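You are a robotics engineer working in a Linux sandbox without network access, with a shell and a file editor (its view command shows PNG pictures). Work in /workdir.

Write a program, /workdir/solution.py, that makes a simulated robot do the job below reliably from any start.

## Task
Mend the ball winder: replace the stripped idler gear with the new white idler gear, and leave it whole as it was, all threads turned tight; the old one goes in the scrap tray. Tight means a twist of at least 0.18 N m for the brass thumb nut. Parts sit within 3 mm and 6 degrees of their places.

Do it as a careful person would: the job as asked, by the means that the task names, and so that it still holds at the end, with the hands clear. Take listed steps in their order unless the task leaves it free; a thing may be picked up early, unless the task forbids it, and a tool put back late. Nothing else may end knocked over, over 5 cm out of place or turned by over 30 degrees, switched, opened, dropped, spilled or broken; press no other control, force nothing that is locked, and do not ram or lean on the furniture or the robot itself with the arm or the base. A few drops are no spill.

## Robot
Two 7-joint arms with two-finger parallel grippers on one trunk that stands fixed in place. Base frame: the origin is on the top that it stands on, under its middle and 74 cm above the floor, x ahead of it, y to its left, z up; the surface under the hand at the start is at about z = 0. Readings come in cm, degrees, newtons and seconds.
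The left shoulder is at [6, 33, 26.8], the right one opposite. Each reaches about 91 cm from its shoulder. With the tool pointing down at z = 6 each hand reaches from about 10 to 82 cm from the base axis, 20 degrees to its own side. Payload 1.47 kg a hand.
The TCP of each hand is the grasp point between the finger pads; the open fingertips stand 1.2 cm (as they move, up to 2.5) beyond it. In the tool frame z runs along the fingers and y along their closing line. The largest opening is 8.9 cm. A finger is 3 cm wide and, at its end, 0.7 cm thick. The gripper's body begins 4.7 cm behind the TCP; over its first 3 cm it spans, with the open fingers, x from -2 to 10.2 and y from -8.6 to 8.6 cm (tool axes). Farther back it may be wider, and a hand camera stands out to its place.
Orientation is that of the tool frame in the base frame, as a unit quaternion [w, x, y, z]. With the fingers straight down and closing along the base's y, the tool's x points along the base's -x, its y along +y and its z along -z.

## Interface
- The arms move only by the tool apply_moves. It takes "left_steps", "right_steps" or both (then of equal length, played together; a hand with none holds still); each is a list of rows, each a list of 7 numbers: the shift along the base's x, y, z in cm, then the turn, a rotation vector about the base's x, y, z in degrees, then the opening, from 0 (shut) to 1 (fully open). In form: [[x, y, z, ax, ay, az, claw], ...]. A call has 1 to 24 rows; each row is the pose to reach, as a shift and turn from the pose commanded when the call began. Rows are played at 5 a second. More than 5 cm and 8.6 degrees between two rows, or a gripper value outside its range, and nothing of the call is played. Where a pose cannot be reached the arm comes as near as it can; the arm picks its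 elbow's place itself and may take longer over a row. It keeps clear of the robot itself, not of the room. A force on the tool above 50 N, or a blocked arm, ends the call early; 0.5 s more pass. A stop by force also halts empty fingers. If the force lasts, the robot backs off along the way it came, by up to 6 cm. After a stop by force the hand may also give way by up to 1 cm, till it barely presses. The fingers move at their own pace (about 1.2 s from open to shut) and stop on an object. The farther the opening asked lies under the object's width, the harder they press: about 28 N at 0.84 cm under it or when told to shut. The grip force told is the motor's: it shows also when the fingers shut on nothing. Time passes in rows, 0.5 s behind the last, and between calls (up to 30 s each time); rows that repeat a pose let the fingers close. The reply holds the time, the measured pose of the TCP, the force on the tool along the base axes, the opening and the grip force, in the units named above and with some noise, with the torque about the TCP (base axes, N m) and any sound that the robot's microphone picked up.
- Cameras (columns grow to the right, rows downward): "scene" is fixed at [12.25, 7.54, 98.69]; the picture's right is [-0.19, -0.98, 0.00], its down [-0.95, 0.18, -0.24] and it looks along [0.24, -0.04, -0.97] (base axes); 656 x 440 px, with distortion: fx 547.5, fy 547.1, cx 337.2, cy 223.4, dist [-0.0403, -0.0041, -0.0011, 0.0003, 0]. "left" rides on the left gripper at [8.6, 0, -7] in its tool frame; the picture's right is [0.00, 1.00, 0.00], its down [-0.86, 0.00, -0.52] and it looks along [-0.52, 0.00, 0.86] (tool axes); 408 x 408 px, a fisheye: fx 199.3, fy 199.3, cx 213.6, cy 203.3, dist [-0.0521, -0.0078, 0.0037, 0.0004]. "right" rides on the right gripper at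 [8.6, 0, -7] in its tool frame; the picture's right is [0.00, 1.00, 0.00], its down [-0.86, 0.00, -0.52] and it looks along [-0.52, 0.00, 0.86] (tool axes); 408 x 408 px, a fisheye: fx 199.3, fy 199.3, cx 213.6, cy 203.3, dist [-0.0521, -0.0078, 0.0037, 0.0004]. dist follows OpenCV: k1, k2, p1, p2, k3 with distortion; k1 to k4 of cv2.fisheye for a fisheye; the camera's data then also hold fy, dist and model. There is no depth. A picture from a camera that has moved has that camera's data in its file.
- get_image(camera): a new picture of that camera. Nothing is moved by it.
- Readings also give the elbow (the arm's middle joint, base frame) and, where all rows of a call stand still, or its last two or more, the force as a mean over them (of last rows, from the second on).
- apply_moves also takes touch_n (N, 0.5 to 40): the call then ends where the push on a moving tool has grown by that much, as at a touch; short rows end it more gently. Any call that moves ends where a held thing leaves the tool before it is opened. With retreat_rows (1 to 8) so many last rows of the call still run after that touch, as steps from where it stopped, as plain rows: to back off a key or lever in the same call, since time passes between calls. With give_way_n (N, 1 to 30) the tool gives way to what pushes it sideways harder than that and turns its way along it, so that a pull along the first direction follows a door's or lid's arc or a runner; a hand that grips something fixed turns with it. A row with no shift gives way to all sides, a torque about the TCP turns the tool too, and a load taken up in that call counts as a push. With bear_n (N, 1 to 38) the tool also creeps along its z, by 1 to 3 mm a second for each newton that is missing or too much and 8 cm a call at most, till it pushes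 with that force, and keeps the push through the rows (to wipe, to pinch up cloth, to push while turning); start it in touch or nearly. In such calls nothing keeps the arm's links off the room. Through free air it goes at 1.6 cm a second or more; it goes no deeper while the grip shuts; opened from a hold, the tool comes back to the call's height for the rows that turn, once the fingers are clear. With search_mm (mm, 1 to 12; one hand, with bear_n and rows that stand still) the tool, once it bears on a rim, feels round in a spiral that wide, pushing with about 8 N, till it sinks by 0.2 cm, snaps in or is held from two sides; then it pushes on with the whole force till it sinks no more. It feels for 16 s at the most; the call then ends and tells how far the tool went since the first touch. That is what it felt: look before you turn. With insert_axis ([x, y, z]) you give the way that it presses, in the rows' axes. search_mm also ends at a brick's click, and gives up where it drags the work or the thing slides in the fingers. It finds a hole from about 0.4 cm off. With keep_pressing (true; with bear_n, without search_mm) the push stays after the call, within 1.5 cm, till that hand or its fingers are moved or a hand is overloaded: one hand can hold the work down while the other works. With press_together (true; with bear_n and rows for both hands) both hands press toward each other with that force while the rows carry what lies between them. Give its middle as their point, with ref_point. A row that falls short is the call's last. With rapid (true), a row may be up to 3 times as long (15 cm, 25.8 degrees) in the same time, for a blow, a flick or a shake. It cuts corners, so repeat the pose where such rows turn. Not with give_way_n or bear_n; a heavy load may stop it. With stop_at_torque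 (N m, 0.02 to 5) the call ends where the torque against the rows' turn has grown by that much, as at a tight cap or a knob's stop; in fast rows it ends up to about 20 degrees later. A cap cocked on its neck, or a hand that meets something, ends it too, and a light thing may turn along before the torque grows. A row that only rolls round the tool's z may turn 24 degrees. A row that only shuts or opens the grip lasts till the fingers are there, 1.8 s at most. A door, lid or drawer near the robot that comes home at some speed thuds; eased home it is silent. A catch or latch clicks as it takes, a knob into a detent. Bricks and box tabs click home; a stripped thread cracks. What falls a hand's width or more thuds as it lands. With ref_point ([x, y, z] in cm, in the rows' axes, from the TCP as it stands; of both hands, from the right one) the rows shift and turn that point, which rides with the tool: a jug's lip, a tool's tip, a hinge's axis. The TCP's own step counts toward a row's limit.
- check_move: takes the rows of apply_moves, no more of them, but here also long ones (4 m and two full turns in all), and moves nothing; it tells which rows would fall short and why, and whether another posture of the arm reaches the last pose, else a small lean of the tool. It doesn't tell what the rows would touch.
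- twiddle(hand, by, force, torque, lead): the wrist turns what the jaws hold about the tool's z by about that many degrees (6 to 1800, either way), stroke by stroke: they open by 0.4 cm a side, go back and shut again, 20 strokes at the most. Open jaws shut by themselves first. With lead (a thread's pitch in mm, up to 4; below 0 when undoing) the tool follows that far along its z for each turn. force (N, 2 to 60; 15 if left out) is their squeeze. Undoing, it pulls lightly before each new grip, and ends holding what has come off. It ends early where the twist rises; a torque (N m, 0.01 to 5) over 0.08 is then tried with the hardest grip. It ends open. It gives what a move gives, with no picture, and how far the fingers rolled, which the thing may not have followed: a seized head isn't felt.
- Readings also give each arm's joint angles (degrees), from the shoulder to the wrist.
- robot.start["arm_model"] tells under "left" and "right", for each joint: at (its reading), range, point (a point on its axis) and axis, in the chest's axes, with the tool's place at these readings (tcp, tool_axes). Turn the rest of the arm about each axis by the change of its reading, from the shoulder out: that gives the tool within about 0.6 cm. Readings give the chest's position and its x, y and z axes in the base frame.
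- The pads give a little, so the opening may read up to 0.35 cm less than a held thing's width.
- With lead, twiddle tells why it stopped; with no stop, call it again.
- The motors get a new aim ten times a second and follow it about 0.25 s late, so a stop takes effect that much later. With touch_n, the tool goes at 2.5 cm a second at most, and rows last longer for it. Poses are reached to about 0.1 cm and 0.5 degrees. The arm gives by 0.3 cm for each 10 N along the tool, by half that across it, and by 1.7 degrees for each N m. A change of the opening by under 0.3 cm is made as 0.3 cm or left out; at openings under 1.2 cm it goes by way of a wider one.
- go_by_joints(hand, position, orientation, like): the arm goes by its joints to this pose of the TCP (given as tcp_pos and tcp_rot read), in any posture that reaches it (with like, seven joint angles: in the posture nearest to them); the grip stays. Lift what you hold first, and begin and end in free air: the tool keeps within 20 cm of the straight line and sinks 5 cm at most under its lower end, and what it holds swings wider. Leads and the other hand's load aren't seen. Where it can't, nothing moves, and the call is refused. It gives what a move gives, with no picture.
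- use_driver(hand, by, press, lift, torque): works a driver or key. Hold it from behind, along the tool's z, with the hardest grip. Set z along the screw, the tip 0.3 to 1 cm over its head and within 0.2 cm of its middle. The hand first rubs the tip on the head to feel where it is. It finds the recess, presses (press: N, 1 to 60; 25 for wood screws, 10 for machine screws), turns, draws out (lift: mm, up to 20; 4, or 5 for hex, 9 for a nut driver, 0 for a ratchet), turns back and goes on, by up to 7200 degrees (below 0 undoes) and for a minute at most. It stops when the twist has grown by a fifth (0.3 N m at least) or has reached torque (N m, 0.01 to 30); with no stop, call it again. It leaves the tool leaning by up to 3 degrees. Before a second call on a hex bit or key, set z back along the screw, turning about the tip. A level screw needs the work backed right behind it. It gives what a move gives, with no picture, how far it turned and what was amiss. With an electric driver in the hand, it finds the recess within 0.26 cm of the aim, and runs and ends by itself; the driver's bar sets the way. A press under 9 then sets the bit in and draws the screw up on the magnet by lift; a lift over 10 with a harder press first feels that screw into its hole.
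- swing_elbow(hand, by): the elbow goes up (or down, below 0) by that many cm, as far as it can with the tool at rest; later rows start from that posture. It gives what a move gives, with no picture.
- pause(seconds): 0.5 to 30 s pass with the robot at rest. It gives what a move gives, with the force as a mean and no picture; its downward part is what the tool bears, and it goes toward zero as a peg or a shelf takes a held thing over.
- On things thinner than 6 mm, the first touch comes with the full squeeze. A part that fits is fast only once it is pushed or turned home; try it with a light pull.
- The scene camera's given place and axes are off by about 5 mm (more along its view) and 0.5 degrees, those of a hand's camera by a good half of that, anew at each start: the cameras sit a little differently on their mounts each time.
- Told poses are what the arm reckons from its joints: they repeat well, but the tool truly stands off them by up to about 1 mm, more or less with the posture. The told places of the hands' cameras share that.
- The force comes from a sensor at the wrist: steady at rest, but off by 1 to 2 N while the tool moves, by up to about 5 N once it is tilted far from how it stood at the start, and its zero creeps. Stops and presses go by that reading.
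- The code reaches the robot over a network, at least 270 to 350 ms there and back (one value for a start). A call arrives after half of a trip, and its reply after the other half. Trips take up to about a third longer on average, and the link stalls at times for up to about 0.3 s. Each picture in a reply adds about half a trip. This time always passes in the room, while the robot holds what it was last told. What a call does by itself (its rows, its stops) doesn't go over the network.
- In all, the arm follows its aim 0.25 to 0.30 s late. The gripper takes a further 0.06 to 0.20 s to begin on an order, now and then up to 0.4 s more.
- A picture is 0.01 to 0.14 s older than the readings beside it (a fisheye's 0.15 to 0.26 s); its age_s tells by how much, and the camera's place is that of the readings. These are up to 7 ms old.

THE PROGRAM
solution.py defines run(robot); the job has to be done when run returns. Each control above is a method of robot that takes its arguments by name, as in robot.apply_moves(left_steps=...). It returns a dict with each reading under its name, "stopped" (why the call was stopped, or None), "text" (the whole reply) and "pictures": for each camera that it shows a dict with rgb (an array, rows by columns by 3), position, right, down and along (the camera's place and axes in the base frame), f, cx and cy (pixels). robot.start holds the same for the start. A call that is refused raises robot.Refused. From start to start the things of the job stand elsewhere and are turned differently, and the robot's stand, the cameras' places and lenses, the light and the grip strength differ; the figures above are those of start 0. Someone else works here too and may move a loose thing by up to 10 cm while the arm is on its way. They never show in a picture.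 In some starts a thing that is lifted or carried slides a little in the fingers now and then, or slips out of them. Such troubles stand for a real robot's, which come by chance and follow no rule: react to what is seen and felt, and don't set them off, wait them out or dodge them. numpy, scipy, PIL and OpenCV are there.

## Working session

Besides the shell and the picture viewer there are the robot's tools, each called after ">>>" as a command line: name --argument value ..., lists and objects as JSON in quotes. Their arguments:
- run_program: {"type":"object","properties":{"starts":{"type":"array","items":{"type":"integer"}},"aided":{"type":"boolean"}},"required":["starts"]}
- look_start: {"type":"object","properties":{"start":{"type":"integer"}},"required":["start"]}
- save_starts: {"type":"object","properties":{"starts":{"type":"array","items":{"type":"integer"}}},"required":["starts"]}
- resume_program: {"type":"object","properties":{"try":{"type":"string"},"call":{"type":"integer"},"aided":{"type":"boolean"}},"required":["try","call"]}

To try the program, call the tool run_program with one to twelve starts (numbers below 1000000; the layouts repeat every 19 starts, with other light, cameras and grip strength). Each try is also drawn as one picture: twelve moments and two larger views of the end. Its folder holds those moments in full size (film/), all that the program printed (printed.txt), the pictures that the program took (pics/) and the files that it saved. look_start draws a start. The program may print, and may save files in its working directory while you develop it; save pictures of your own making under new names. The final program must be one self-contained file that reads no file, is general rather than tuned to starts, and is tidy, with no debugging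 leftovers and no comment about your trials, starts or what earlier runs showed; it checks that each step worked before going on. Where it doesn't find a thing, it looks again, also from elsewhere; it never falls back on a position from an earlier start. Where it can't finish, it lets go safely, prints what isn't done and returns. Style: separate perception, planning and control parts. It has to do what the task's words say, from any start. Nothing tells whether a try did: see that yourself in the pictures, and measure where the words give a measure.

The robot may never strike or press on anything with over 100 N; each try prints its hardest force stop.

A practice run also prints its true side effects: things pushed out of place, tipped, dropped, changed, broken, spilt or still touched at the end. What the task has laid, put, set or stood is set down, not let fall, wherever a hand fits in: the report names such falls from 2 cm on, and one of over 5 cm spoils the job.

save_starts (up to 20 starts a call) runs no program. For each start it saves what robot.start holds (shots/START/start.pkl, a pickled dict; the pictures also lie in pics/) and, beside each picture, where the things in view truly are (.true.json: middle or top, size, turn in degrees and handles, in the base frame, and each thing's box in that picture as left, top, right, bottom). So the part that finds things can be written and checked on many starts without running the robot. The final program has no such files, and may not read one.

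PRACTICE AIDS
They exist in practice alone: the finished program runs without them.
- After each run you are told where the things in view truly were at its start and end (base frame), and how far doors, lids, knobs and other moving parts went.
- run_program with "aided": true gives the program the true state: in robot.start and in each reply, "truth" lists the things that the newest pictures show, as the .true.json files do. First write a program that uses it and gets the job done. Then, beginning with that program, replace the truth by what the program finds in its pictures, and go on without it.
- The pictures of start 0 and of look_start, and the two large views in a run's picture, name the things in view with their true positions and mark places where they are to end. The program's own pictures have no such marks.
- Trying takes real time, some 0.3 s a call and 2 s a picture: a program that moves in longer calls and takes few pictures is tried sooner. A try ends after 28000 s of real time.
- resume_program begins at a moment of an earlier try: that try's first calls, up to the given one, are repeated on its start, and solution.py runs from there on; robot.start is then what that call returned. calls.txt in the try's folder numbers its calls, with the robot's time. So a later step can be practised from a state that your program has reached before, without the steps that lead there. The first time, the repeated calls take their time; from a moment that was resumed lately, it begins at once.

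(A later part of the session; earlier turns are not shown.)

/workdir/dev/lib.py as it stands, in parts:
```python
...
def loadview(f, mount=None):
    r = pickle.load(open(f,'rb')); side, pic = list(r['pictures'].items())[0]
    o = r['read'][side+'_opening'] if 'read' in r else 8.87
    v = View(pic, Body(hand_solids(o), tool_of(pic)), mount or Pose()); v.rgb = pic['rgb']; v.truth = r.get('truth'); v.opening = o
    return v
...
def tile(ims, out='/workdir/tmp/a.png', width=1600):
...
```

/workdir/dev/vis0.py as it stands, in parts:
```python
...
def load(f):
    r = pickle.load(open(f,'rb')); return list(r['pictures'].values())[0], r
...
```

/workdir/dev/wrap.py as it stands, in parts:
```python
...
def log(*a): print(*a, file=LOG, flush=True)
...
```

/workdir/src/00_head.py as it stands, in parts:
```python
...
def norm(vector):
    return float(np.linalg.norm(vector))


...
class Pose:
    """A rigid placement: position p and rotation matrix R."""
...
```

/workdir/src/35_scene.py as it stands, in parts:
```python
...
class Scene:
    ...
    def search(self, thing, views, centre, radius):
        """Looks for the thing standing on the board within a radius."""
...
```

>>> run_program --starts '[19,20,21,22,23,25,26,27]' --aided true

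```text
start 19: the program ran to its end; ended at 855 s after 446 calls; force stops 0; side effects: none; picture: runs/015_start19/film.png
truly, at the start (base frame, cm): drive gear middle [35.5, 16.2, 4.2], turned -90.0 degrees; cone pinion middle [35.5, 7.8, 4.2], turned -90.0 degrees; white idler gear middle [39.5, -5.3, 2.0], turned -89.0 degrees; gear cover middle [35.5, 12.0, 4.6], turned -90.0 degrees; brass thumb nut middle [35.5, 22.2, 6.2], turned -90.0 degrees; brass thumb nut middle [35.5, 1.8, 6.2], turned -90.0 degrees; winder crank middle [34.1, 16.2, 8.1], turned -90.0 degrees; winding cone middle [35.5, 7.8, 10.1], turned -90.0 degrees; stripped idler gear middle [35.5, 11.0, 3.7], turned -90.0 degrees; scrap tray top [44.5, -18.0, 1.3], turned -90.0 degrees; scrap tray middle [44.5, -18.0, 1.9], turned -90.0 degrees; ball winder base middle [35.5, 12.0, 4.0], turned -90.0 degrees; brown project board middle [38.5, 12.0, 0.5], turned -90.0 degrees; winder leaflet middle [67.5, 12.0, 13.3], turned -90.0 degrees
truly, at the end (base frame, cm): drive gear middle [35.3, 16.2, 4.2], turned -90.0 degrees; white idler gear middle [35.3, 11.0, 3.7], turned -89.0 degrees; gear cover middle [35.3, 12.0, 4.6], turned -91.0 degrees; brass thumb nut middle [35.4, 22.2, 6.2], turned 107.0 degrees; brass thumb nut middle [35.2, 1.8, 6.2], turned 91.0 degrees; winder crank middle [33.9, 16.2, 8.1], turned -90.0 degrees; winding cone middle [35.2, 7.8, 10.1], turned -90.0 degrees; stripped idler gear middle [44.8, -18.1, 2.4], turned -91.0 degrees; scrap tray top [44.5, -18.0, 1.3], turned -90.0 degrees; ball winder base middle [35.3, 12.0, 4.0], turned -91.0 degrees; brown project board middle [38.5, 12.0, 0.5], turned -90.0 degrees; yellow jumper middle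 [36.2, 73.6, 2.8], its own corners (two of the hem, then the upper outer ends) [[45.9, 72.3, 1.0], [27.7, 64.6, 0.8], [31.6, 72.0, 0.8], [35.7, 79.0, 0.9]], the middle of its top edge [37.7, 66.8, 0.6], 20% lying open; canvas basket middle [36.0, 73.4, 3.5], turned -90.0 degrees; winder leaflet middle [67.5, 12.0, 13.3], turned -90.0 degrees; scrap tray middle [44.5, -18.0, 1.9], turned -90.0 degrees
While fitting the nut at the crank: the nut at the crank slipped out of the fingers
The winder is mended.
time 854.8 calls 446

start 20: the program ran to its end; ended at 878 s after 436 calls; force stops 0; side effects: none; picture: runs/015_start20/film.png
truly, at the start (base frame, cm): drive gear middle [35.5, -23.8, 4.2], turned -90.0 degrees; cone pinion middle [35.5, -32.2, 4.2], turned -90.0 degrees; white idler gear middle [39.5, -48.2, 2.0], turned 156.0 degrees; gear cover middle [35.5, -28.0, 4.6], turned -90.0 degrees; brass thumb nut middle [35.5, -17.8, 6.2], turned -90.0 degrees; brass thumb nut middle [35.5, -38.2, 6.2], turned -90.0 degrees; winder crank middle [34.1, -23.8, 8.1], turned -90.0 degrees; winding cone middle [35.5, -32.2, 10.1], turned -90.0 degrees; stripped idler gear middle [35.5, -29.0, 3.7], turned -90.0 degrees; scrap tray top [44.5, -58.0, 1.3], turned -90.0 degrees; scrap tray middle [44.5, -58.0, 1.9], turned -90.0 degrees; ball winder base middle [35.5, -28.0, 4.0], turned -90.0 degrees; brown project board middle [38.5, -28.0, 0.5], turned -90.0 degrees; winder leaflet middle [67.5, -28.0, 13.3], turned -90.0 degrees
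truly, at the end (base frame, cm): drive gear middle [35.4, -23.7, 4.2], turned -90.0 degrees; cone pinion middle [35.4, -32.1, 4.2], turned -90.0 degrees; white idler gear middle [35.4, -28.9, 3.7], turned 156.0 degrees; gear cover middle [35.4, -27.8, 4.6], turned -90.0 degrees; brass thumb nut middle [35.5, -17.7, 6.2], turned 100.0 degrees; brass thumb nut middle [35.4, -38.1, 6.2], turned 79.0 degrees; winder crank middle [34.1, -23.6, 8.1], turned -91.0 degrees; winding cone middle [35.4, -32.1, 10.1], turned -90.0 degrees; stripped idler gear middle [44.5, -58.1, 2.4], turned -90.0 degrees; scrap tray top [44.5, -58.0, 1.3], turned -90.0 degrees; ball winder base middle [35.4, -27.9, 4.0], turned -90.0 degrees; brown project board middle [38.5, -28.0, 0.5], turned -90.0 degrees; yellow jumper middle [36.2, 33.6, 2.8], its own corners (two of the hem, then the upper outer ends) [[45.9, 32.3, 1.0], [27.7, 24.6, 0.8], [31.6, 32.0, 0.8], [35.7, 39.0, 0.9]], the middle of its top edge [37.7, 26.8, 0.6], 20% lying open; canvas basket middle [36.0, 33.4, 3.5], turned -90.0 degrees; winder leaflet middle [67.5, -28.0, 13.3], turned -90.0 degrees; scrap tray middle [44.5, -58.0, 1.9], turned -90.0 degrees
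The winder is mended.
time 877.4 calls 436

start 21: the program ran to its end; ended at 1042 s after 576 calls; force stops 0; side effects: none; picture: runs/015_start21/film.png
truly, at the start (base frame, cm): drive gear middle [35.5, 16.2, 4.2], turned -90.0 degrees; white idler gear middle [36.9, -9.0, 2.0], turned 178.0 degrees; gear cover middle [35.5, 12.0, 4.6], turned -90.0 degrees; brass thumb nut middle [35.5, 22.2, 6.2], turned -90.0 degrees; brass thumb nut middle [35.5, 1.8, 6.2], turned -90.0 degrees; winder crank middle [34.1, 16.2, 8.1], turned -90.0 degrees; winding cone middle [35.5, 7.8, 10.1], turned -90.0 degrees; stripped idler gear middle [35.5, 11.0, 3.7], turned -90.0 degrees; scrap tray top [44.5, -18.0, 1.3], turned -90.0 degrees; ball winder base middle [35.5, 12.0, 4.0], turned -90.0 degrees; brown project board middle [38.5, 12.0, 0.5], turned -90.0 degrees; scrap tray middle [44.5, -18.0, 1.9], turned -90.0 degrees; winder leaflet middle [67.5, 12.0, 13.3], turned -90.0 degrees
truly, at the end (base frame, cm): drive gear middle [35.6, 16.2, 4.2], turned -90.0 degrees; white idler gear middle [35.6, 11.0, 3.7], turned 178.0 degrees; gear cover middle [35.5, 12.0, 4.6], turned -90.0 degrees; brass thumb nut middle [35.6, 22.2, 6.2], turned 102.0 degrees; brass thumb nut middle [35.6, 1.8, 6.2], turned 88.0 degrees; winder crank middle [34.2, 16.2, 8.1], turned -90.0 degrees; winding cone middle [35.6, 7.8, 10.1], turned -90.0 degrees; stripped idler gear middle [44.5, -17.9, 2.4], turned -90.0 degrees; scrap tray top [44.5, -18.0, 1.3], turned -90.0 degrees; ball winder base middle [35.6, 12.0, 4.0], turned -90.0 degrees; brown project board middle [38.5, 12.0, 0.5], turned -90.0 degrees; yellow jumper middle [36.2, 73.6, 2.8],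 its own corners (two of the hem, then the upper outer ends) [[45.8, 72.3, 1.0], [27.7, 64.6, 0.8], [31.6, 72.0, 0.8], [35.7, 79.1, 0.9]], the middle of its top edge [37.6, 66.8, 0.6], 20% lying open; canvas basket middle [36.0, 73.4, 3.5], turned -90.0 degrees; winder leaflet middle [67.5, 12.0, 13.3], turned -90.0 degrees; scrap tray middle [44.5, -18.0, 1.9], turned -90.0 degrees
While fitting the cone: the fingers do not get round the cone
While fitting the cone: the fingers do not get round the cone
While fitting the cone: the fingers do not get round the cone
While fitting the cone: the fingers do not get round the cone
The winder is mended.
time 1041.8 calls 576

start 22: the program ran to its end; ended at 851 s after 437 calls; force stops 0; side effects: none; picture: runs/015_start22/film.png
truly, at the start (base frame, cm): drive gear middle [35.5, -18.8, 4.2], turned -90.0 degrees; cone pinion middle [35.5, -27.2, 4.2], turned -90.0 degrees; white idler gear middle [45.3, -29.1, 2.0], turned 121.0 degrees; gear cover middle [35.5, -23.0, 4.6], turned -90.0 degrees; brass thumb nut middle [35.5, -12.8, 6.2], turned -90.0 degrees; brass thumb nut middle [35.5, -33.2, 6.2], turned -90.0 degrees; winder crank middle [34.1, -18.8, 8.1], turned -90.0 degrees; winding cone middle [35.5, -27.2, 10.1], turned -90.0 degrees; stripped idler gear middle [35.5, -24.0, 3.7], turned -90.0 degrees; scrap tray top [40.8, -46.0, 1.3], turned 176.0 degrees; scrap tray middle [40.8, -46.0, 1.9], turned 176.0 degrees; ball winder base middle [35.5, -23.0, 4.0], turned -90.0 degrees; brown project board middle [38.5, -23.0, 0.5], turned -90.0 degrees; winder leaflet middle [68.4, -25.4, 13.3], turned -90.0 degrees
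truly, at the end (base frame, cm): drive gear middle [35.6, -18.9, 4.2], turned -90.0 degrees; cone pinion middle [35.6, -27.3, 4.2], turned -90.0 degrees; white idler gear middle [35.6, -24.1, 3.7], turned 121.0 degrees; gear cover middle [35.5, -23.2, 4.6], turned -90.0 degrees; brass thumb nut middle [35.6, -12.9, 6.2], turned 100.0 degrees; brass thumb nut middle [35.6, -33.3, 6.2], turned 87.0 degrees; winder crank middle [34.2, -18.9, 8.1], turned -91.0 degrees; winding cone middle [35.6, -27.3, 10.1], turned -95.0 degrees; stripped idler gear middle [40.8, -46.1, 2.4], turned -90.0 degrees; scrap tray top [40.8, -46.0, 1.3], turned 176.0 degrees; ball winder base middle [35.6, -23.1, 4.0], turned -90.0 degrees; brown project board middle [38.6, -23.0, 0.5], turned -90.0 degrees; scrap tray middle [40.8, -46.0, 1.9], turned 176.0 degrees; yellow jumper middle [36.2, 38.6, 2.8], its own corners (two of the hem, then the upper outer ends) [[45.9, 37.3, 1.0], [27.7, 29.6, 0.8], [31.6, 37.0, 0.8], [35.7, 44.0, 0.9]], the middle of its top edge [37.7, 31.8, 0.6], 20% lying open; canvas basket middle [36.0, 38.4, 3.5], turned -90.0 degrees; winder leaflet middle [68.4, -25.4, 13.3], turned -90.0 degrees
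The winder is mended.
time 851.0 calls 437

start 23: the program ran to its end; ended at 410 s after 230 calls; force stops 0; side effects: none; picture: runs/015_start23/film.png
truly, at the start (base frame, cm): drive gear middle [35.5, -23.8, 4.2], turned -90.0 degrees; cone pinion middle [35.5, -32.2, 4.2], turned -90.0 degrees; white idler gear middle [42.4, -43.6, 2.0], turned -24.0 degrees; gear cover middle [35.5, -28.0, 4.6], turned -90.0 degrees; brass thumb nut middle [35.5, -17.8, 6.2], turned -90.0 degrees; brass thumb nut middle [35.5, -38.2, 6.2], turned -90.0 degrees; winder crank middle [34.1, -23.8, 8.1], turned -90.0 degrees; winding cone middle [35.5, -32.2, 10.1], turned -90.0 degrees; stripped idler gear middle [35.5, -29.0, 3.7], turned -90.0 degrees; scrap tray top [44.5, -58.0, 1.3], turned -90.0 degrees; scrap tray middle [44.5, -58.0, 1.9], turned -90.0 degrees; ball winder base middle [35.5, -28.0, 4.0], turned -90.0 degrees; brown project board middle [38.5, -28.0, 0.5], turned -90.0 degrees; winder leaflet middle [67.5, -28.0, 13.3], turned -90.0 degrees
truly, at the end (base frame, cm): drive gear middle [35.4, -23.8, 4.2], turned -90.0 degrees; cone pinion middle [35.4, -32.2, 4.2], turned -90.0 degrees; white idler gear middle [42.4, -43.6, 2.0], turned -24.0 degrees; gear cover middle [35.4, -28.0, 4.6], turned -90.0 degrees; brass thumb nut middle [35.0, -13.8, 2.0], turned -16.0 degrees; brass thumb nut middle [35.5, -38.2, 6.2], turned -90.0 degrees; winder crank middle [26.1, -13.0, 3.3], turned -91.0 degrees; winding cone middle [25.5, -43.1, 5.3], turned -90.0 degrees; stripped idler gear middle [35.4, -29.0, 3.7], turned -90.0 degrees; scrap tray top [44.5, -58.0, 1.3], turned -90.0 degrees; ball winder base middle [35.4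, -28.0, 4.0], turned -90.0 degrees; brown project board middle [38.5, -28.0, 0.5], turned -90.0 degrees; yellow jumper middle [36.2, 33.6, 2.8], its own corners (two of the hem, then the upper outer ends) [[45.9, 32.3, 1.0], [27.7, 24.6, 0.8], [31.6, 32.0, 0.8], [35.7, 39.0, 0.9]], the middle of its top edge [37.7, 26.8, 0.6], 20% lying open; canvas basket middle [36.0, 33.4, 3.5], turned -90.0 degrees; winder leaflet middle [67.5, -28.0, 13.3], turned -90.0 degrees
While taking off the nut at the crank: the nut at the crank slipped out of the fingers
While taking off the nut at the crank: the fingers do not get round the nut at the crank
While taking off the nut at the crank: the fingers do not get round the nut at the crank
While taking off the nut at the crank: the fingers do not get round the nut at the crank
While taking off the nut at the crank: the fingers do not get round the nut at the crank
Not done: taking off the nut at the crank; taking off the nut at the cone; taking off the cover; scrapping the stripped gear; fitting the white gear; fitting the cover; fitting the nut at the crank; fitting the nut at the cone; fitting the crank; fitting the cone
time 410.2 calls 230

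start 25: the program ran to its end; ended at 876 s after 433 calls; force stops 0; side effects: none; picture: runs/015_start25/film.png
truly, at the start (base frame, cm): drive gear middle [35.5, 16.2, 4.2], turned -90.0 degrees; cone pinion middle [35.5, 7.8, 4.2], turned -90.0 degrees; white idler gear middle [39.5, -8.0, 2.0], turned 179.0 degrees; gear cover middle [35.5, 12.0, 4.6], turned -90.0 degrees; brass thumb nut middle [35.5, 22.2, 6.2], turned -90.0 degrees; brass thumb nut middle [35.5, 1.8, 6.2], turned -90.0 degrees; winder crank middle [34.1, 16.2, 8.1], turned -90.0 degrees; winding cone middle [35.5, 7.8, 10.1], turned -90.0 degrees; stripped idler gear middle [35.5, 11.0, 3.7], turned -90.0 degrees; scrap tray top [44.5, -18.0, 1.3], turned -90.0 degrees; ball winder base middle [35.5, 12.0, 4.0], turned -90.0 degrees; brown project board middle [38.5, 12.0, 0.5], turned -90.0 degrees; scrap tray middle [44.5, -18.0, 1.9], turned -90.0 degrees; winder leaflet middle [67.9, 8.6, 13.3], turned -90.0 degrees
truly, at the end (base frame, cm): drive gear middle [35.6, 16.2, 4.2], turned -90.0 degrees; cone pinion middle [35.6, 7.9, 4.2], turned -90.0 degrees; white idler gear middle [35.6, 11.1, 3.7], turned 178.0 degrees; gear cover middle [35.6, 12.0, 4.6], turned -90.0 degrees; brass thumb nut middle [35.6, 22.3, 6.2], turned 113.0 degrees; brass thumb nut middle [35.6, 1.9, 6.2], turned 91.0 degrees; winder crank middle [34.2, 16.3, 8.1], turned -90.0 degrees; winding cone middle [35.6, 7.9, 10.1], turned -90.0 degrees; stripped idler gear middle [45.0, -18.0, 2.4], turned -90.0 degrees; scrap tray top [44.6, -18.0, 1.3], turned -90.0 degrees; ball winder base middle [35.6, 12.1, 4.0], turned -90.0 degrees; brown project board middle [38.5, 12.0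, 0.5], turned -90.0 degrees; yellow jumper middle [36.2, 73.6, 2.8], its own corners (two of the hem, then the upper outer ends) [[45.9, 72.3, 1.0], [27.7, 64.6, 0.8], [31.6, 72.0, 0.8], [35.7, 79.0, 0.9]], the middle of its top edge [37.7, 66.8, 0.6], 20% lying open; canvas basket middle [36.0, 73.4, 3.5], turned -90.0 degrees; winder leaflet middle [67.9, 8.6, 13.3], turned -90.0 degrees; scrap tray middle [44.6, -18.0, 1.9], turned -90.0 degrees
The winder is mended.
time 875.6 calls 433

start 26: the program ran to its end; ended at 847 s after 436 calls; force stops 0; side effects: none; picture: runs/015_start26/film.png
truly, at the start (base frame, cm): drive gear middle [35.5, 16.2, 4.2], turned -90.0 degrees; cone pinion middle [35.5, 7.8, 4.2], turned -90.0 degrees; white idler gear middle [44.2, 8.1, 2.0], turned 53.0 degrees; gear cover middle [35.5, 12.0, 4.6], turned -90.0 degrees; brass thumb nut middle [35.5, 22.2, 6.2], turned -90.0 degrees; brass thumb nut middle [35.5, 1.8, 6.2], turned -90.0 degrees; winder crank middle [34.1, 16.2, 8.1], turned -90.0 degrees; winding cone middle [35.5, 7.8, 10.1], turned -90.0 degrees; stripped idler gear middle [35.5, 11.0, 3.7], turned -90.0 degrees; scrap tray top [44.5, -18.0, 1.3], turned -90.0 degrees; ball winder base middle [35.5, 12.0, 4.0], turned -90.0 degrees; brown project board middle [38.5, 12.0, 0.5], turned -90.0 degrees; scrap tray middle [44.5, -18.0, 1.9], turned -90.0 degrees; winder leaflet middle [67.5, 12.0, 13.3], turned -90.0 degrees
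truly, at the end (base frame, cm): drive gear middle [35.5, 16.1, 4.2], turned -90.0 degrees; cone pinion middle [35.5, 7.7, 4.2], turned -90.0 degrees; white idler gear middle [35.5, 10.8, 3.7], turned -21.0 degrees; gear cover middle [35.5, 11.8, 4.6], turned -90.0 degrees; brass thumb nut middle [35.6, 22.0, 6.2], turned 105.0 degrees; brass thumb nut middle [35.5, 1.6, 6.2], turned 73.0 degrees; winder crank middle [34.1, 16.0, 8.1], turned -90.0 degrees; winding cone middle [35.5, 7.6, 10.1], turned -89.0 degrees; stripped idler gear middle [44.4, -17.9, 2.4], turned -90.0 degrees; scrap tray top [44.5, -18.0, 1.3], turned -90.0 degrees; ball winder base middle [35.5, 11.8, 4.0], turned -90.0 degrees; brown project board middle [38.5, 12.0, 0.5], turned -90.0 degrees; yellow jumper middle [36.2, 73.6, 2.8], its own corners (two of the hem, then the upper outer ends) [[45.8, 72.3, 1.0], [27.7, 64.6, 0.8], [31.6, 72.0, 0.8], [35.7, 79.1, 0.9]], the middle of its top edge [37.6, 66.8, 0.6], 20% lying open; canvas basket middle [36.0, 73.4, 3.5], turned -90.0 degrees; winder leaflet middle [67.5, 12.0, 13.3], turned -90.0 degrees; scrap tray middle [44.5, -18.0, 1.9], turned -90.0 degrees
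The winder is mended.
time 847.3 calls 436

start 27: the program ran to its end; ended at 589 s after 340 calls; force stops 0; side effects: none; picture: runs/015_start27/film.png
truly, at the start (base frame, cm): drive gear middle [35.5, 16.2, 4.2], turned -90.0 degrees; cone pinion middle [35.5, 7.8, 4.2], turned -90.0 degrees; white idler gear middle [37.7, -8.0, 2.0], turned 141.0 degrees; gear cover middle [35.5, 12.0, 4.6], turned -90.0 degrees; brass thumb nut middle [35.5, 22.2, 6.2], turned -90.0 degrees; brass thumb nut middle [35.5, 1.8, 6.2], turned -90.0 degrees; winder crank middle [34.1, 16.2, 8.1], turned -90.0 degrees; winding cone middle [35.5, 7.8, 10.1], turned -90.0 degrees; stripped idler gear middle [35.5, 11.0, 3.7], turned -90.0 degrees; scrap tray top [44.5, -18.0, 1.3], turned -90.0 degrees; ball winder base middle [35.5, 12.0, 4.0], turned -90.0 degrees; brown project board middle [38.5, 12.0, 0.5], turned -90.0 degrees; scrap tray middle [44.5, -18.0, 1.9], turned -90.0 degrees; winder leaflet middle [67.5, 12.0, 13.3], turned -90.0 degrees
truly, at the end (base frame, cm): drive gear middle [35.5, 16.1, 4.2], turned -90.0 degrees; cone pinion middle [35.5, 7.7, 4.2], turned -90.0 degrees; white idler gear middle [37.7, -8.0, 2.0], turned 141.0 degrees; gear cover middle [35.5, 11.9, 4.6], turned -90.0 degrees; brass thumb nut middle [25.5, 18.8, 1.7], turned 21.0 degrees; brass thumb nut middle [42.5, -3.2, 1.7], turned 15.0 degrees; winder crank middle [26.1, 26.0, 3.3], turned -90.0 degrees; winding cone middle [25.5, -1.0, 5.3], turned -90.0 degrees; stripped idler gear middle [35.5, 10.9, 3.7], turned -90.0 degrees; scrap tray top [44.5, -18.0, 1.3], turned -90.0 degrees; ball winder base middle [35.5, 11.9, 4.0], turned -90.0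 degrees; brown project board middle [38.5, 12.0, 0.5], turned -90.0 degrees; yellow jumper middle [36.2, 73.6, 2.8], its own corners (two of the hem, then the upper outer ends) [[45.9, 72.3, 1.0], [27.7, 64.6, 0.8], [31.6, 72.0, 0.8], [35.7, 79.0, 0.9]], the middle of its top edge [37.7, 66.8, 0.6], 20% lying open; winder leaflet middle [67.5, 12.0, 13.3], turned -90.0 degrees; canvas basket middle [36.0, 73.4, 3.5], turned -90.0 degrees; scrap tray middle [44.5, -18.0, 1.9], turned -90.0 degrees
While taking off the cover: the fingers do not get round the cover
While taking off the cover: the fingers do not get round the cover
While taking off the cover: the fingers do not get round the cover
While taking off the cover: the fingers do not get round the cover
While taking off the cover: the fingers do not get round the cover
Not done: taking off the cover; scrapping the stripped gear; fitting the white gear; fitting the cover; fitting the nut at the crank; fitting the nut at the cone; fitting the crank; fitting the cone
time 588.9 calls 340
```

```bash
cd /workdir; grep -A14 -m1 "== taking off the cover" runs/015_start27/log.txt | cut -c1-250; echo; grep -A24 -m1 "== fitting the cone" runs/015_start21/log.txt | cut -c1-200
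```

```text
== taking off the cover
#189 t=359 2 [0.   0.   2.09 0.   0.   0.   0.79]  p=[42.52 -3.08  9.76] h=90.1 tl=[-0.24  0.08] F=[0.  0.5 0.2] T=0.00 o=7.0 j7=-49 
#190 t=361 5 [-6.97 14.95  2.24 -0.08 -0.24 -0.05  0.79]  p=[35.58 11.79 12.04] h=89.8 tl=[-0.16  0.  ] F=[0.  0.1 0.4] T=0.00 o=7.0 j7=-28 
#191 picture
   follow_winder winder -> True [35.57 11.86  0.9 ] err=[ 0.07 -0.04 -0.05] dyaw=-0.0 tilt=0.0/0 cpu=0.2
      winder e=0.65/1080
      settle crank [27.65 25.95  0.9 ] e=0.72/109 c=0.69 s=0.72 moved=0.11
      settle nut at the crank [25.63 18.69  0.9 ] e=0.91/75 c=0.49 s=0.90 moved=0.09
#192 t=363 1 [-0.01  0.07  0.   -0.   -0.16  0.15  0.79]  p=[35.55 11.91 12.  ] h=90.0 tl=[-0.24  0.08] F=[ 0.1 -0.1  0.3] T=0.00 o=7.0 j7=-28 
#193 t=366 12 [ 0.02 -0.05 -5.75 -0.08 -0.24 -0.01  0.79] {'touch_n': 4.0} p=[35.56 11.83  6.24] h=90.0 tl=[ 0.16 -0.16] F=[0.2 0.2 0.2] T=0.00 o=7.0 j7=-26 
#194 picture
   follow_winder winder -> False [35.57 11.86  0.9 ] err=[ 0.07 -0.04 -0.05] dyaw=-0.0 tilt=0.0/0 cpu=0.4
      winder e=0.50/996
#195 t=369 4 [0.   0.   5.01 0.   0.   0.   0.79]  p=[35.6  11.82 11.29] h=90.0 tl=[0.16 0.  ] F=[-0.1  0.  -0.2] T=0.00 o=7.0 j7=-28 
#196 t=370 1 [-0.03  0.04  0.71  0.    0.16 -0.01  0.79]  p=[35.58 11.91 11.97] h=90.0 tl=[0.16 0.  ] F=[ 0.3  0.7 -0.1] T=0.00 o=7.0 j7=-28 

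== fitting the cone
#418 t=826 1 [0.   0.   1.43 0.   0.   0.   0.57]  p=[35.47 15.69 13.76] h=-0.6 tl=[-0.23 -0.23] F=[-0.3 -0.8  0.3] T=0.00 o=5.12 j7=65 
#419 t=830 12 [-9.91  9.35  0.06  0.36  0.   90.67  0.57]  p=[25.62 24.93 13.83] h=90.2 tl=[0.08 0.08] F=[-0.1 -0.9  0.1] T=0.00 o=5.12 j7=-6 
#420 t=831 1 [-0.06  0.11 -1.26 -0.08  0.08 -0.06  0.57]  p=[25.43 25.16 12.51] h=90.0 tl=[ 0.   -0.16] F=[-0.1 -0.6  0.3] T=0.01 o=5.12 j7=-6 
#421 picture
      settle cone [25.58 25.01  0.9 ] e=0.96/205 c=0.72 s=0.96 moved=0.04
   confirm cone -> True [25.58 25.01  0.9 ] err=[ 0.18  0.01 -0.05] dyaw=0.0 tilt=0.0/0 cpu=0.1
#422 t=832 1 [ 0.15 -0.15  0.    0.16  0.    0.1   0.57]  p=[25.67 25.   12.59] h=90.0 tl=[0. 0.] F=[-0.2 -0.8  0.5] T=0.00 o=5.12 j7=-6 
#423 t=835 9 [-0.09  0.01 -4.39  0.    0.    0.1   0.57] {'touch_n': 4.0} p=[25.51 24.98  8.13] h=90.0 tl=[ 0.   -0.16] F=[-0.1 -0.5  0.3] T=0.01 o=5.12 j7=-4 
#424 picture
      settle cone [25.54 25.03  0.9 ] e=0.95/202 c=0.30 s=0.00 moved=0.05
   confirm cone -> False [25.58 25.01  0.9 ] err=[ 0.18  0.01 -0.05] dyaw=0.0 tilt=0.0/0 cpu=0.1
#425 t=838 4 [0.   0.   5.07 0.   0.   0.   0.57]  p=[25.54 25.01 13.24] h=90.0 tl=[0. 0.] F=[-0.1 -0.7  0. ] T=0.01 o=5.12 j7=-6 
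#426 t=839 1 [ 0.04  0.   -0.37  0.    0.    0.1   0.57]  p=[25.66 25.   12.85] h=90.5 tl=[ 0.   -0.16] F=[-0.3 -0.7 -0.2] T=0.01 o=5.12 j7=-6 
#427 picture
      settle cone [25.57 25.02  0.9 ] e=0.99/205 c=0.78 s=0.99 moved=0.02
   confirm cone -> True [25.57 25.02  0.9 ] err=[ 0.17  0.02 -0.05] dyaw=0.0 tilt=0.0/0 cpu=0.1
#428 t=840 1 [-0.09  0.02  0.    0.16  0.   -0.39  0.57]  p=[25.53 25.03 12.87] h=90.0 tl=[0. 0.] F=[ 0.  -0.6 -0.1] T=0.01 o=5.12 j7=-6 
#429 t=843 10 [ 0.04 -0.01 -4.67  0.    0.    0.1   0.57] {'touch_n': 4.0} p=[25.57 24.99  8.2 ] h=90.0 tl=[ 0.   -0.16] F=[-0.1 -0.7  0. ] T=0.01 o=5.12 j7=-5 
#430 picture
      settle cone [25.55 25.07  0.9 ] e=0.97/202 c=0.33 s=0.00 moved=0.05
   confirm cone -> False [25.57 25.02  0.9 ] err=[ 0.17  0.02 -0.05] dyaw=0.0 tilt=0.0/0 cpu=0.1
#431 t=846 4 [0.   0.   5.   0.   0.   0.   0.57]  p=[25.52 24.96 13.19] h=90.0 tl=[0. 0.] F=[ 0.  -0.5 -0.3] T=0.00 o=5.12 j7=-6 
#432 t=847 1 [ 0.05  0.06 -0.62  0.    0.    0.1   0.57]  p=[25.62 25.09 12.56] h=90.0 tl=[0. 0.] F=[-0.3 -0.4  0.4] T=0.01 o=5.12 j7=-6 
#433 picture
```

```bash
cd /workdir && for s in 19 23; do echo --- $s; grep -B6 -A14 -m1 "SETBACK" runs/015_start$s/log.txt | cut -c1-230; done
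```

```text
--- 19
#281 picture
      settle nut at the crank [25.16 20.13  0.9 ] e=0.97/63 c=0.75 s=0.97 moved=0.15
   confirm nut at the crank -> True [25.16 20.13  0.9 ] err=[-0.14 -0.07  0.  ] dyaw=0.0 tilt=0.0/0 cpu=0.0
#282 t=492 4 [0. 0. 1. 0. 0. 0. 0.] {'touch_n': 13.0} p=[25.25 20.21  4.79] h=89.7 tl=[-0.08  0.24] F=[-0.3 -0.1 -0.2] T=-0.02 o=2.57 j7=-6 
#283 t=493 4 [0.   0.   5.64 0.   0.   0.   0.  ]  p=[25.28 20.18 10.41] h=89.6 tl=[-0.08  0.24] F=[-0.1  0.5  0.3] T=-0.01 o=0.0 j7=-8 stopped in row 4 (right hand): the held thing left the tool; the commanded pose is now the mea
#284 t=495 4 [0. 0. 0. 0. 0. 0. 0.]  p=[25.27 20.18 10.41] h=89.7 tl=[-0.08  0.24] F=[0.  0.3 0.1] T=-0.02 o=0.0 j7=-8 
!! SETBACK the nut at the crank slipped out of the fingers
== fitting the nut at the crank
#285 t=497 1 [-0.12 -0.11  1.59 -0.24 -0.08 -0.13  0.46]  p=[25.2  20.09 11.97] h=89.6 tl=[ 0.16 -0.16] F=[-0.3 -0.1  0.3] T=-0.02 o=4.08 j7=-9 
#286 picture
      settle nut at the crank [25.4  20.01  0.9 ] e=0.87/75 c=0.89 s=0.87 moved=0.26
   confirm nut at the crank -> True [25.4  20.01  0.9 ] err=[-0.1   0.01  0.  ] dyaw=0.0 tilt=0.0/0 cpu=0.0
      settle crank [27.41 26.96  0.9 ] e=0.73/89 c=0.87 s=0.73 moved=0.02
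#287 t=498 1 [ 0.2  -0.08  0.    0.16  0.16 -0.05  0.46]  p=[25.32 19.99 11.96] h=89.7 tl=[0.   0.32] F=[-0.3  0.1  0.2] T=-0.01 o=4.08 j7=-9 
#288 t=502 17 [ 0.08  0.02 -8.31 -0.32  0.   -0.13  0.46] {'touch_n': 4.0} p=[25.4  20.02  3.67] h=89.4 tl=[-0.24 -0.08] F=[-0.3  0.2  0. ] T=-0.02 o=4.08 j7=-6 
#289 picture
      settle nut at the crank [25.4  20.01  0.9 ] e=0.96/75 c=0.77 s=0.96 moved=0.01
   confirm nut at the crank -> True [25.4  20.01  0.9 ] err=[-0.1   0.01  0.  ] dyaw=0.0 tilt=0.0/0 cpu=0.0
#290 t=504 1 [ 0.   -0.01 -0.02  0.08 -0.24  0.2   0.46]  p=[25.41 20.02  3.7 ] h=89.4 tl=[-0.24 -0.08] F=[-0.1  0.   0.2] T=-0.01 o=4.08 j7=-6 
#291 t=506 2 [0. 0. 0. 0. 0. 0. 0.]  p=[25.42 20.02  3.7 ] h=89.4 tl=[-0.08 -0.08] F=[0.1 0.1 0.5] T=-0.02 o=2.48 j7=-6 
#292 picture
--- 23
#108 t=212 11 [ -0.    -0.     0.07  -0.44  -0.29 262.9    0.  ]  p=[ 35.41 -17.89   8.77] h=150.5 tl=[-0.44  0.12] F=[-1.3  1.1  0.2] T=0.02 o=2.53 j7=-126 
#109 t=214 7 [0.  0.  0.7 0.  0.  0.  0. ] {'touch_n': 4} p=[ 35.42 -17.84   9.47] h=150.2 tl=[-0.44  0.12] F=[-0.3  0.  -0.5] T=0.01 o=2.53 j7=-127 
#110 t=215 2 [0.   0.   0.48 0.   0.   0.   0.  ] {'touch_n': 13.0} p=[ 35.41 -17.87   9.98] h=150.2 tl=[-0.44  0.12] F=[-0.2  0.  -0.3] T=0.01 o=2.53 j7=-127 
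#111 t=217 1 [0.   0.   0.39 0.   0.   0.   0.  ]  p=[ 35.37 -17.86  10.34] h=150.2 tl=[-0.44  0.12] F=[-0.6 -0.2 -0.5] T=0.01 o=2.53 j7=-127 
#112 t=219 8 [  0.05   6.8    0.03  -0.     0.   -60.2    0.  ]  p=[ 35.44 -11.06  10.36] h=90.2 tl=[-0.    0.32] F=[-0.1 -0.3  0.1] T=0.01 o=0.0 j7=-58 stopped in row 8 (right hand): the held thing left the tool; the commanded po
#113 t=221 4 [0. 0. 0. 0. 0. 0. 0.]  p=[ 35.45 -11.06  10.36] h=90.2 tl=[-0.    0.32] F=[ 0.  -0.3  0.2] T=0.01 o=0.0 j7=-58 
!! SETBACK the nut at the crank slipped out of the fingers
== taking off the nut at the crank
#114 t=223 1 [-0.02  0.    1.64 -0.32 -0.   -0.16  0.46]  p=[ 35.38 -11.06  12.03] h=90.1 tl=[ 0.24 -0.08] F=[ 0.  -0.2  0. ] T=0.01 o=4.11 j7=-58 
#115 picture
      settle nut at the crank [ 35.97 -11.74   0.9 ] e=0.38/74 c=0.02 s=0.00 moved=0.87
   confirm nut at the crank -> False [ 35.43 -11.06   0.9 ] err=[ 0.43  2.74 -0.3 ] dyaw=0.0 tilt=0.0/47 cpu=0.0
      settle nut at the crank [ 35.09 -14.15   0.9 ] e=0.53/75 c=0.65 s=0.53 moved=0.53
      settle nut at the crank [ 35.59 -14.01   0.9 ] e=0.44/75 c=0.54 s=0.00 moved=0.89
   search nut at the crank -> True [ 35.09 -14.15   0.9 ] err=[ 0.09 -0.35 -0.3 ] dyaw=0.0 tilt=0.0/47 cpu=0.1
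      settle crank [ 27.44 -13.11   0.9 ] e=0.86/138 c=0.79 s=0.86 moved=0.03
#116 t=225 1 [-0.29 -3.09 -0.03  0.08  0.24 -0.08  0.46]  p=[ 35.08 -14.18  11.99] h=90.2 tl=[-0.24  0.4 ] F=[-0.5  0.2  0. ] T=0.00 o=4.11 j7=-63 
#117 picture
      settle nut at the crank [ 34.91 -14.29   0.9 ] e=0.63/74 c=0.61 s=0.63 moved=0.23
   confirm nut at the crank -> True [ 34.91 -14.29   0.9 ] err=[-0.09 -0.49 -0.3 ] dyaw=0.0 tilt=0.0/47 cpu=0.0
      settle crank [ 27.42 -13.14   0.9 ] e=0.87/138 c=0.78 s=0.87 moved=0.05
```

```bash
cd /workdir && python3 - <<'E'
import re,glob,collections
import numpy as np
D=collections.defaultdict(list); S=collections.defaultdict(list)
for f in sorted(glob.glob('runs/015_*/log.txt')):
    step=None; L=open(f).read().split('\n')
    for i,l in enumerate(L):
        if l.startswith('=='): step=l[3:]
        m=re.search(r'winder e=([\d.]+)/(\d+)',l)
        if m: D[step].append(float(m[1]))
        m=re.search(r'settle (.*?) \[.*e=([\d.]+)/(\d+) c=([\d.]+) s=([\d.]+) moved=([\d.]+)',l)
        if m and float(m[6])<0.35 and '23' not in f: S[m[1]].append((float(m[2]),int(m[3]),float(m[4])))
for k,v in D.items(): print(f'{k:36s}', np.percentile(v,[0,10,50,100]).round(2), len(v))
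for k,v in S.items():
    v=np.array(v); print(f'{k:20s} e', np.percentile(v[:,0],[0,5,20,50]).round(2), 'n',np.percentile(v[:,1],[0,5,50]), 'c', np.percentile(v[:,2],[0,5,20,50]).round(2), len(v))
E
python3 - <<'E'
import sys; sys.path.insert(0,'/workdir/dev')
exec(open('/workdir/dev/lib.py').read())
ims=[]
for f in ['runs/015_start27/p0191.pkl','runs/015_start27/p0194.pkl','runs/015_start23/p0117.pkl']:
    r=pickle.load(open('/workdir/'+f,'rb')); v=loadview('/workdir/'+f, Pose(*r['mount']))
    ims.append(cv2.resize((255*(v.rgb/255.)**0.75).astype(np.uint8),None,fx=1.3,fy=1.3,interpolation=cv2.INTER_CUBIC))
tile(ims)
E
```

```text
taking off the cone                  [0.77 0.78 0.8  0.84] 16
taking off the crank                 [0.65 0.66 0.7  0.76] 16
taking off the nut at the crank      [0.69 0.74 0.78 0.84] 16
taking off the nut at the cone       [0.62 0.65 0.68 0.72] 14
taking off the cover                 [0.49 0.5  0.63 0.72] 62
scrapping the stripped gear          [0.7  0.74 0.79 0.83] 12
fitting the white gear               [0.76 0.77 0.79 0.83] 12
fitting the cover                    [0.57 0.58 0.6  0.65] 12
fitting the nut at the crank         [0.61 0.64 0.71 0.76] 12
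fitting the nut at the cone          [0.67 0.68 0.74 0.78] 12
fitting the crank                    [0.71 0.71 0.76 0.79] 12
fitting the cone                     [0.74 0.74 0.75 0.8 ] 12
white gear           e [0.28 0.4  0.57 0.78] n [ 74.   98.8 135. ] c [0.64 0.73 0.86 0.95] 79
scrap tray           e [0.21 0.32 0.42 0.79] n [106. 118. 168.] c [0.38 0.52 0.61 0.78] 32
cone                 e [0.71 0.8  0.89 0.95] n [130.  165.3 205. ] c [0.24 0.28 0.32 0.74] 87
crank                e [0.69 0.7  0.73 0.76] n [ 87.   92.5 111. ] c [0.63 0.7  0.71 0.81] 83
nut at the crank     e [0.83 0.87 0.9  0.92] n [51. 60. 75.] c [0.19 0.45 0.48 0.74] 72
nut at the cone      e [0.56 0.74 0.87 0.92] n [51. 54. 75.] c [0.   0.51 0.78 0.86] 42
cover                e [0.68 0.7  0.74 0.78] n [329.   341.05 370.  ] c [0.37 0.66 0.81 0.92] 28
stripped gear        e [0.81 0.82 0.86 0.89] n [130.   130.45 134.  ] c [0.82 0.87 0.93 0.94] 10
```

View /workdir/tmp/a.png

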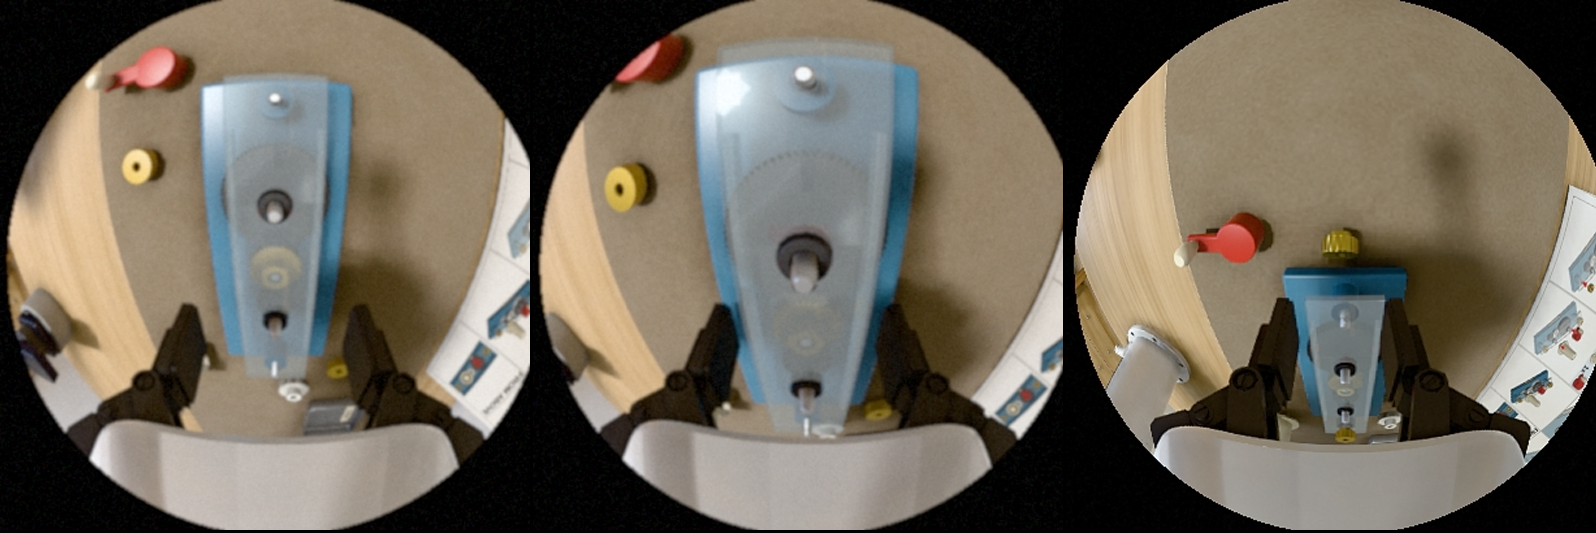

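```bash
cd /workdir && python3 - <<'E'
import re,glob,collections
import numpy as np
for f in sorted(glob.glob('runs/015_*/log.txt')):
    step=None; L=open(f).read().split('\n'); out=[]
    for i,l in enumerate(L):
        if l.startswith('=='): step=l[3:]
        m=re.search(r'slide \[(.*)\] \[(.*)\]',l)
        if m:
            p=np.array(m[1].split(),float); r=np.array(m[2].split(),float)
            e=re.search(r'err=\[(.*)\] dyaw=(\S+) tilt=(\S+)',L[i+1])
            if np.linalg.norm(p)>0.17 or np.linalg.norm(r)>1.5: out.append(f'  {step[:24]:24s} {p} {r.round(1)} err={e[1] if e else None} {e[2] if e else ""} {e[3] if e else ""}')
        if 'search_mm' in l: out.append('  SEARCH '+step+' '+l[-150:])
        if 'search ' in l and 'settle' not in l and not step.startswith('finding') and '23' not in f: out.append('  '+step+l[:110])
    print(f); print('\n'.join(out))
E
```

```text
runs/015_start19/log.txt
  taking off the cover   search nut at the crank -> False [25.27 20.17  0.9 ] err=[-0.13 -0.03  0.  ] dyaw=0.0 tilt=0.0/0 cpu=0.1
  scrapping the stripped gear   search nut at the crank -> False [25.27 20.17  0.9 ] err=[-0.13 -0.03  0.  ] dyaw=0.0 tilt=0.0/0 cpu=0.1
  SEARCH fitting the nut at the crank : [0.14, -0.18, -0.34] | stopped in row 4 (right hand): it sank and bears again, or is held from two sides; the commanded pose is now the measured one
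runs/015_start20/log.txt
  taking off the nut at th [-0.09  0.    0.21] [0. 0. 0.] err=-0.02  0.2   0.15 0.0 0.4/1
  taking off the cover   search nut at the cone -> False [ 45.46 -44.03   0.9 ] err=[-0.04 -0.03  0.  ] dyaw=0.0 tilt=0.0/0 cpu=0.0
runs/015_start21/log.txt
  taking off the nut at th [ 0.04 -0.   -0.29] [0. 0. 0.] err= 0.04 -0.24 -0.32 0.0 0.3/0
  taking off the cover     [0.02 0.04 0.19] [-2.4 -0.  -0.7] err= 0.03 -0.01  0.12 -0.2 2.7/0
  fitting the nut at the crank   search nut at the crank -> True [25.39  2.65  0.9 ] err=[ 0.19 -0.05  0.  ] dyaw=0.0 tilt=0.0/0 cpu=0.2
runs/015_start22/log.txt
  taking off the cone      [-0.01  0.02 -0.22] [0. 0. 0.] err= 0.11 -0.04 -0.02 0.0 0.2/0
  taking off the nut at th [ 0.04 -0.    0.2 ] [0. 0. 0.] err=0.05 0.04 0.13 0.0 0.1/1
  taking off the nut at th [0.08 0.01 0.17] [0. 0. 0.] err=0.11 0.12 0.12 0.0 0.4/1
runs/015_start23/log.txt

runs/015_start25/log.txt
  taking off the nut at th [ 0.04  0.   -0.31] [0. 0. 0.] err= 0.05 -0.17 -0.38 0.0 0.1/1
  fitting the nut at the c [-0.    0.03  0.21] [0. 0. 0.] err=-0.07  0.05  0.21 0.0 0.3/0
  fitting the nut at the c [0.   0.04 0.22] [0. 0. 0.] err=-0.09  0.13  0.21 0.0 0.3/0
runs/015_start26/log.txt
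  taking off the nut at th [ 0.   -0.01  0.26] [0. 0. 0.] err=0.08 0.13 0.16 0.0 0.3/0
  taking off the nut at th [-0.01 -0.01  0.2 ] [0. 0. 0.] err=0.01 0.06 0.1  0.0 0.1/0
  taking off the cover     [ 0.05 -0.01 -0.55] [-0.5 -0.  -0. ] err= 0.08 -0.13 -0.   0.2 0.5/0
  fitting the cover        [-0.03  0.02 -0.51] [ 0.2 -0.   0.2] err= 0.01 -0.3  -0.13 0.0 0.2/1
runs/015_start27/log.txt
  taking off the nut at th [ 0.04 -0.01  0.2 ] [0. 0. 0.] err=0.05 0.15 0.21 0.0 0.3/1
  taking off the nut at th [ 0.07 -0.01  0.2 ] [0. 0. 0.] err=0.1  0.08 0.22 0.0 0.3/1
```

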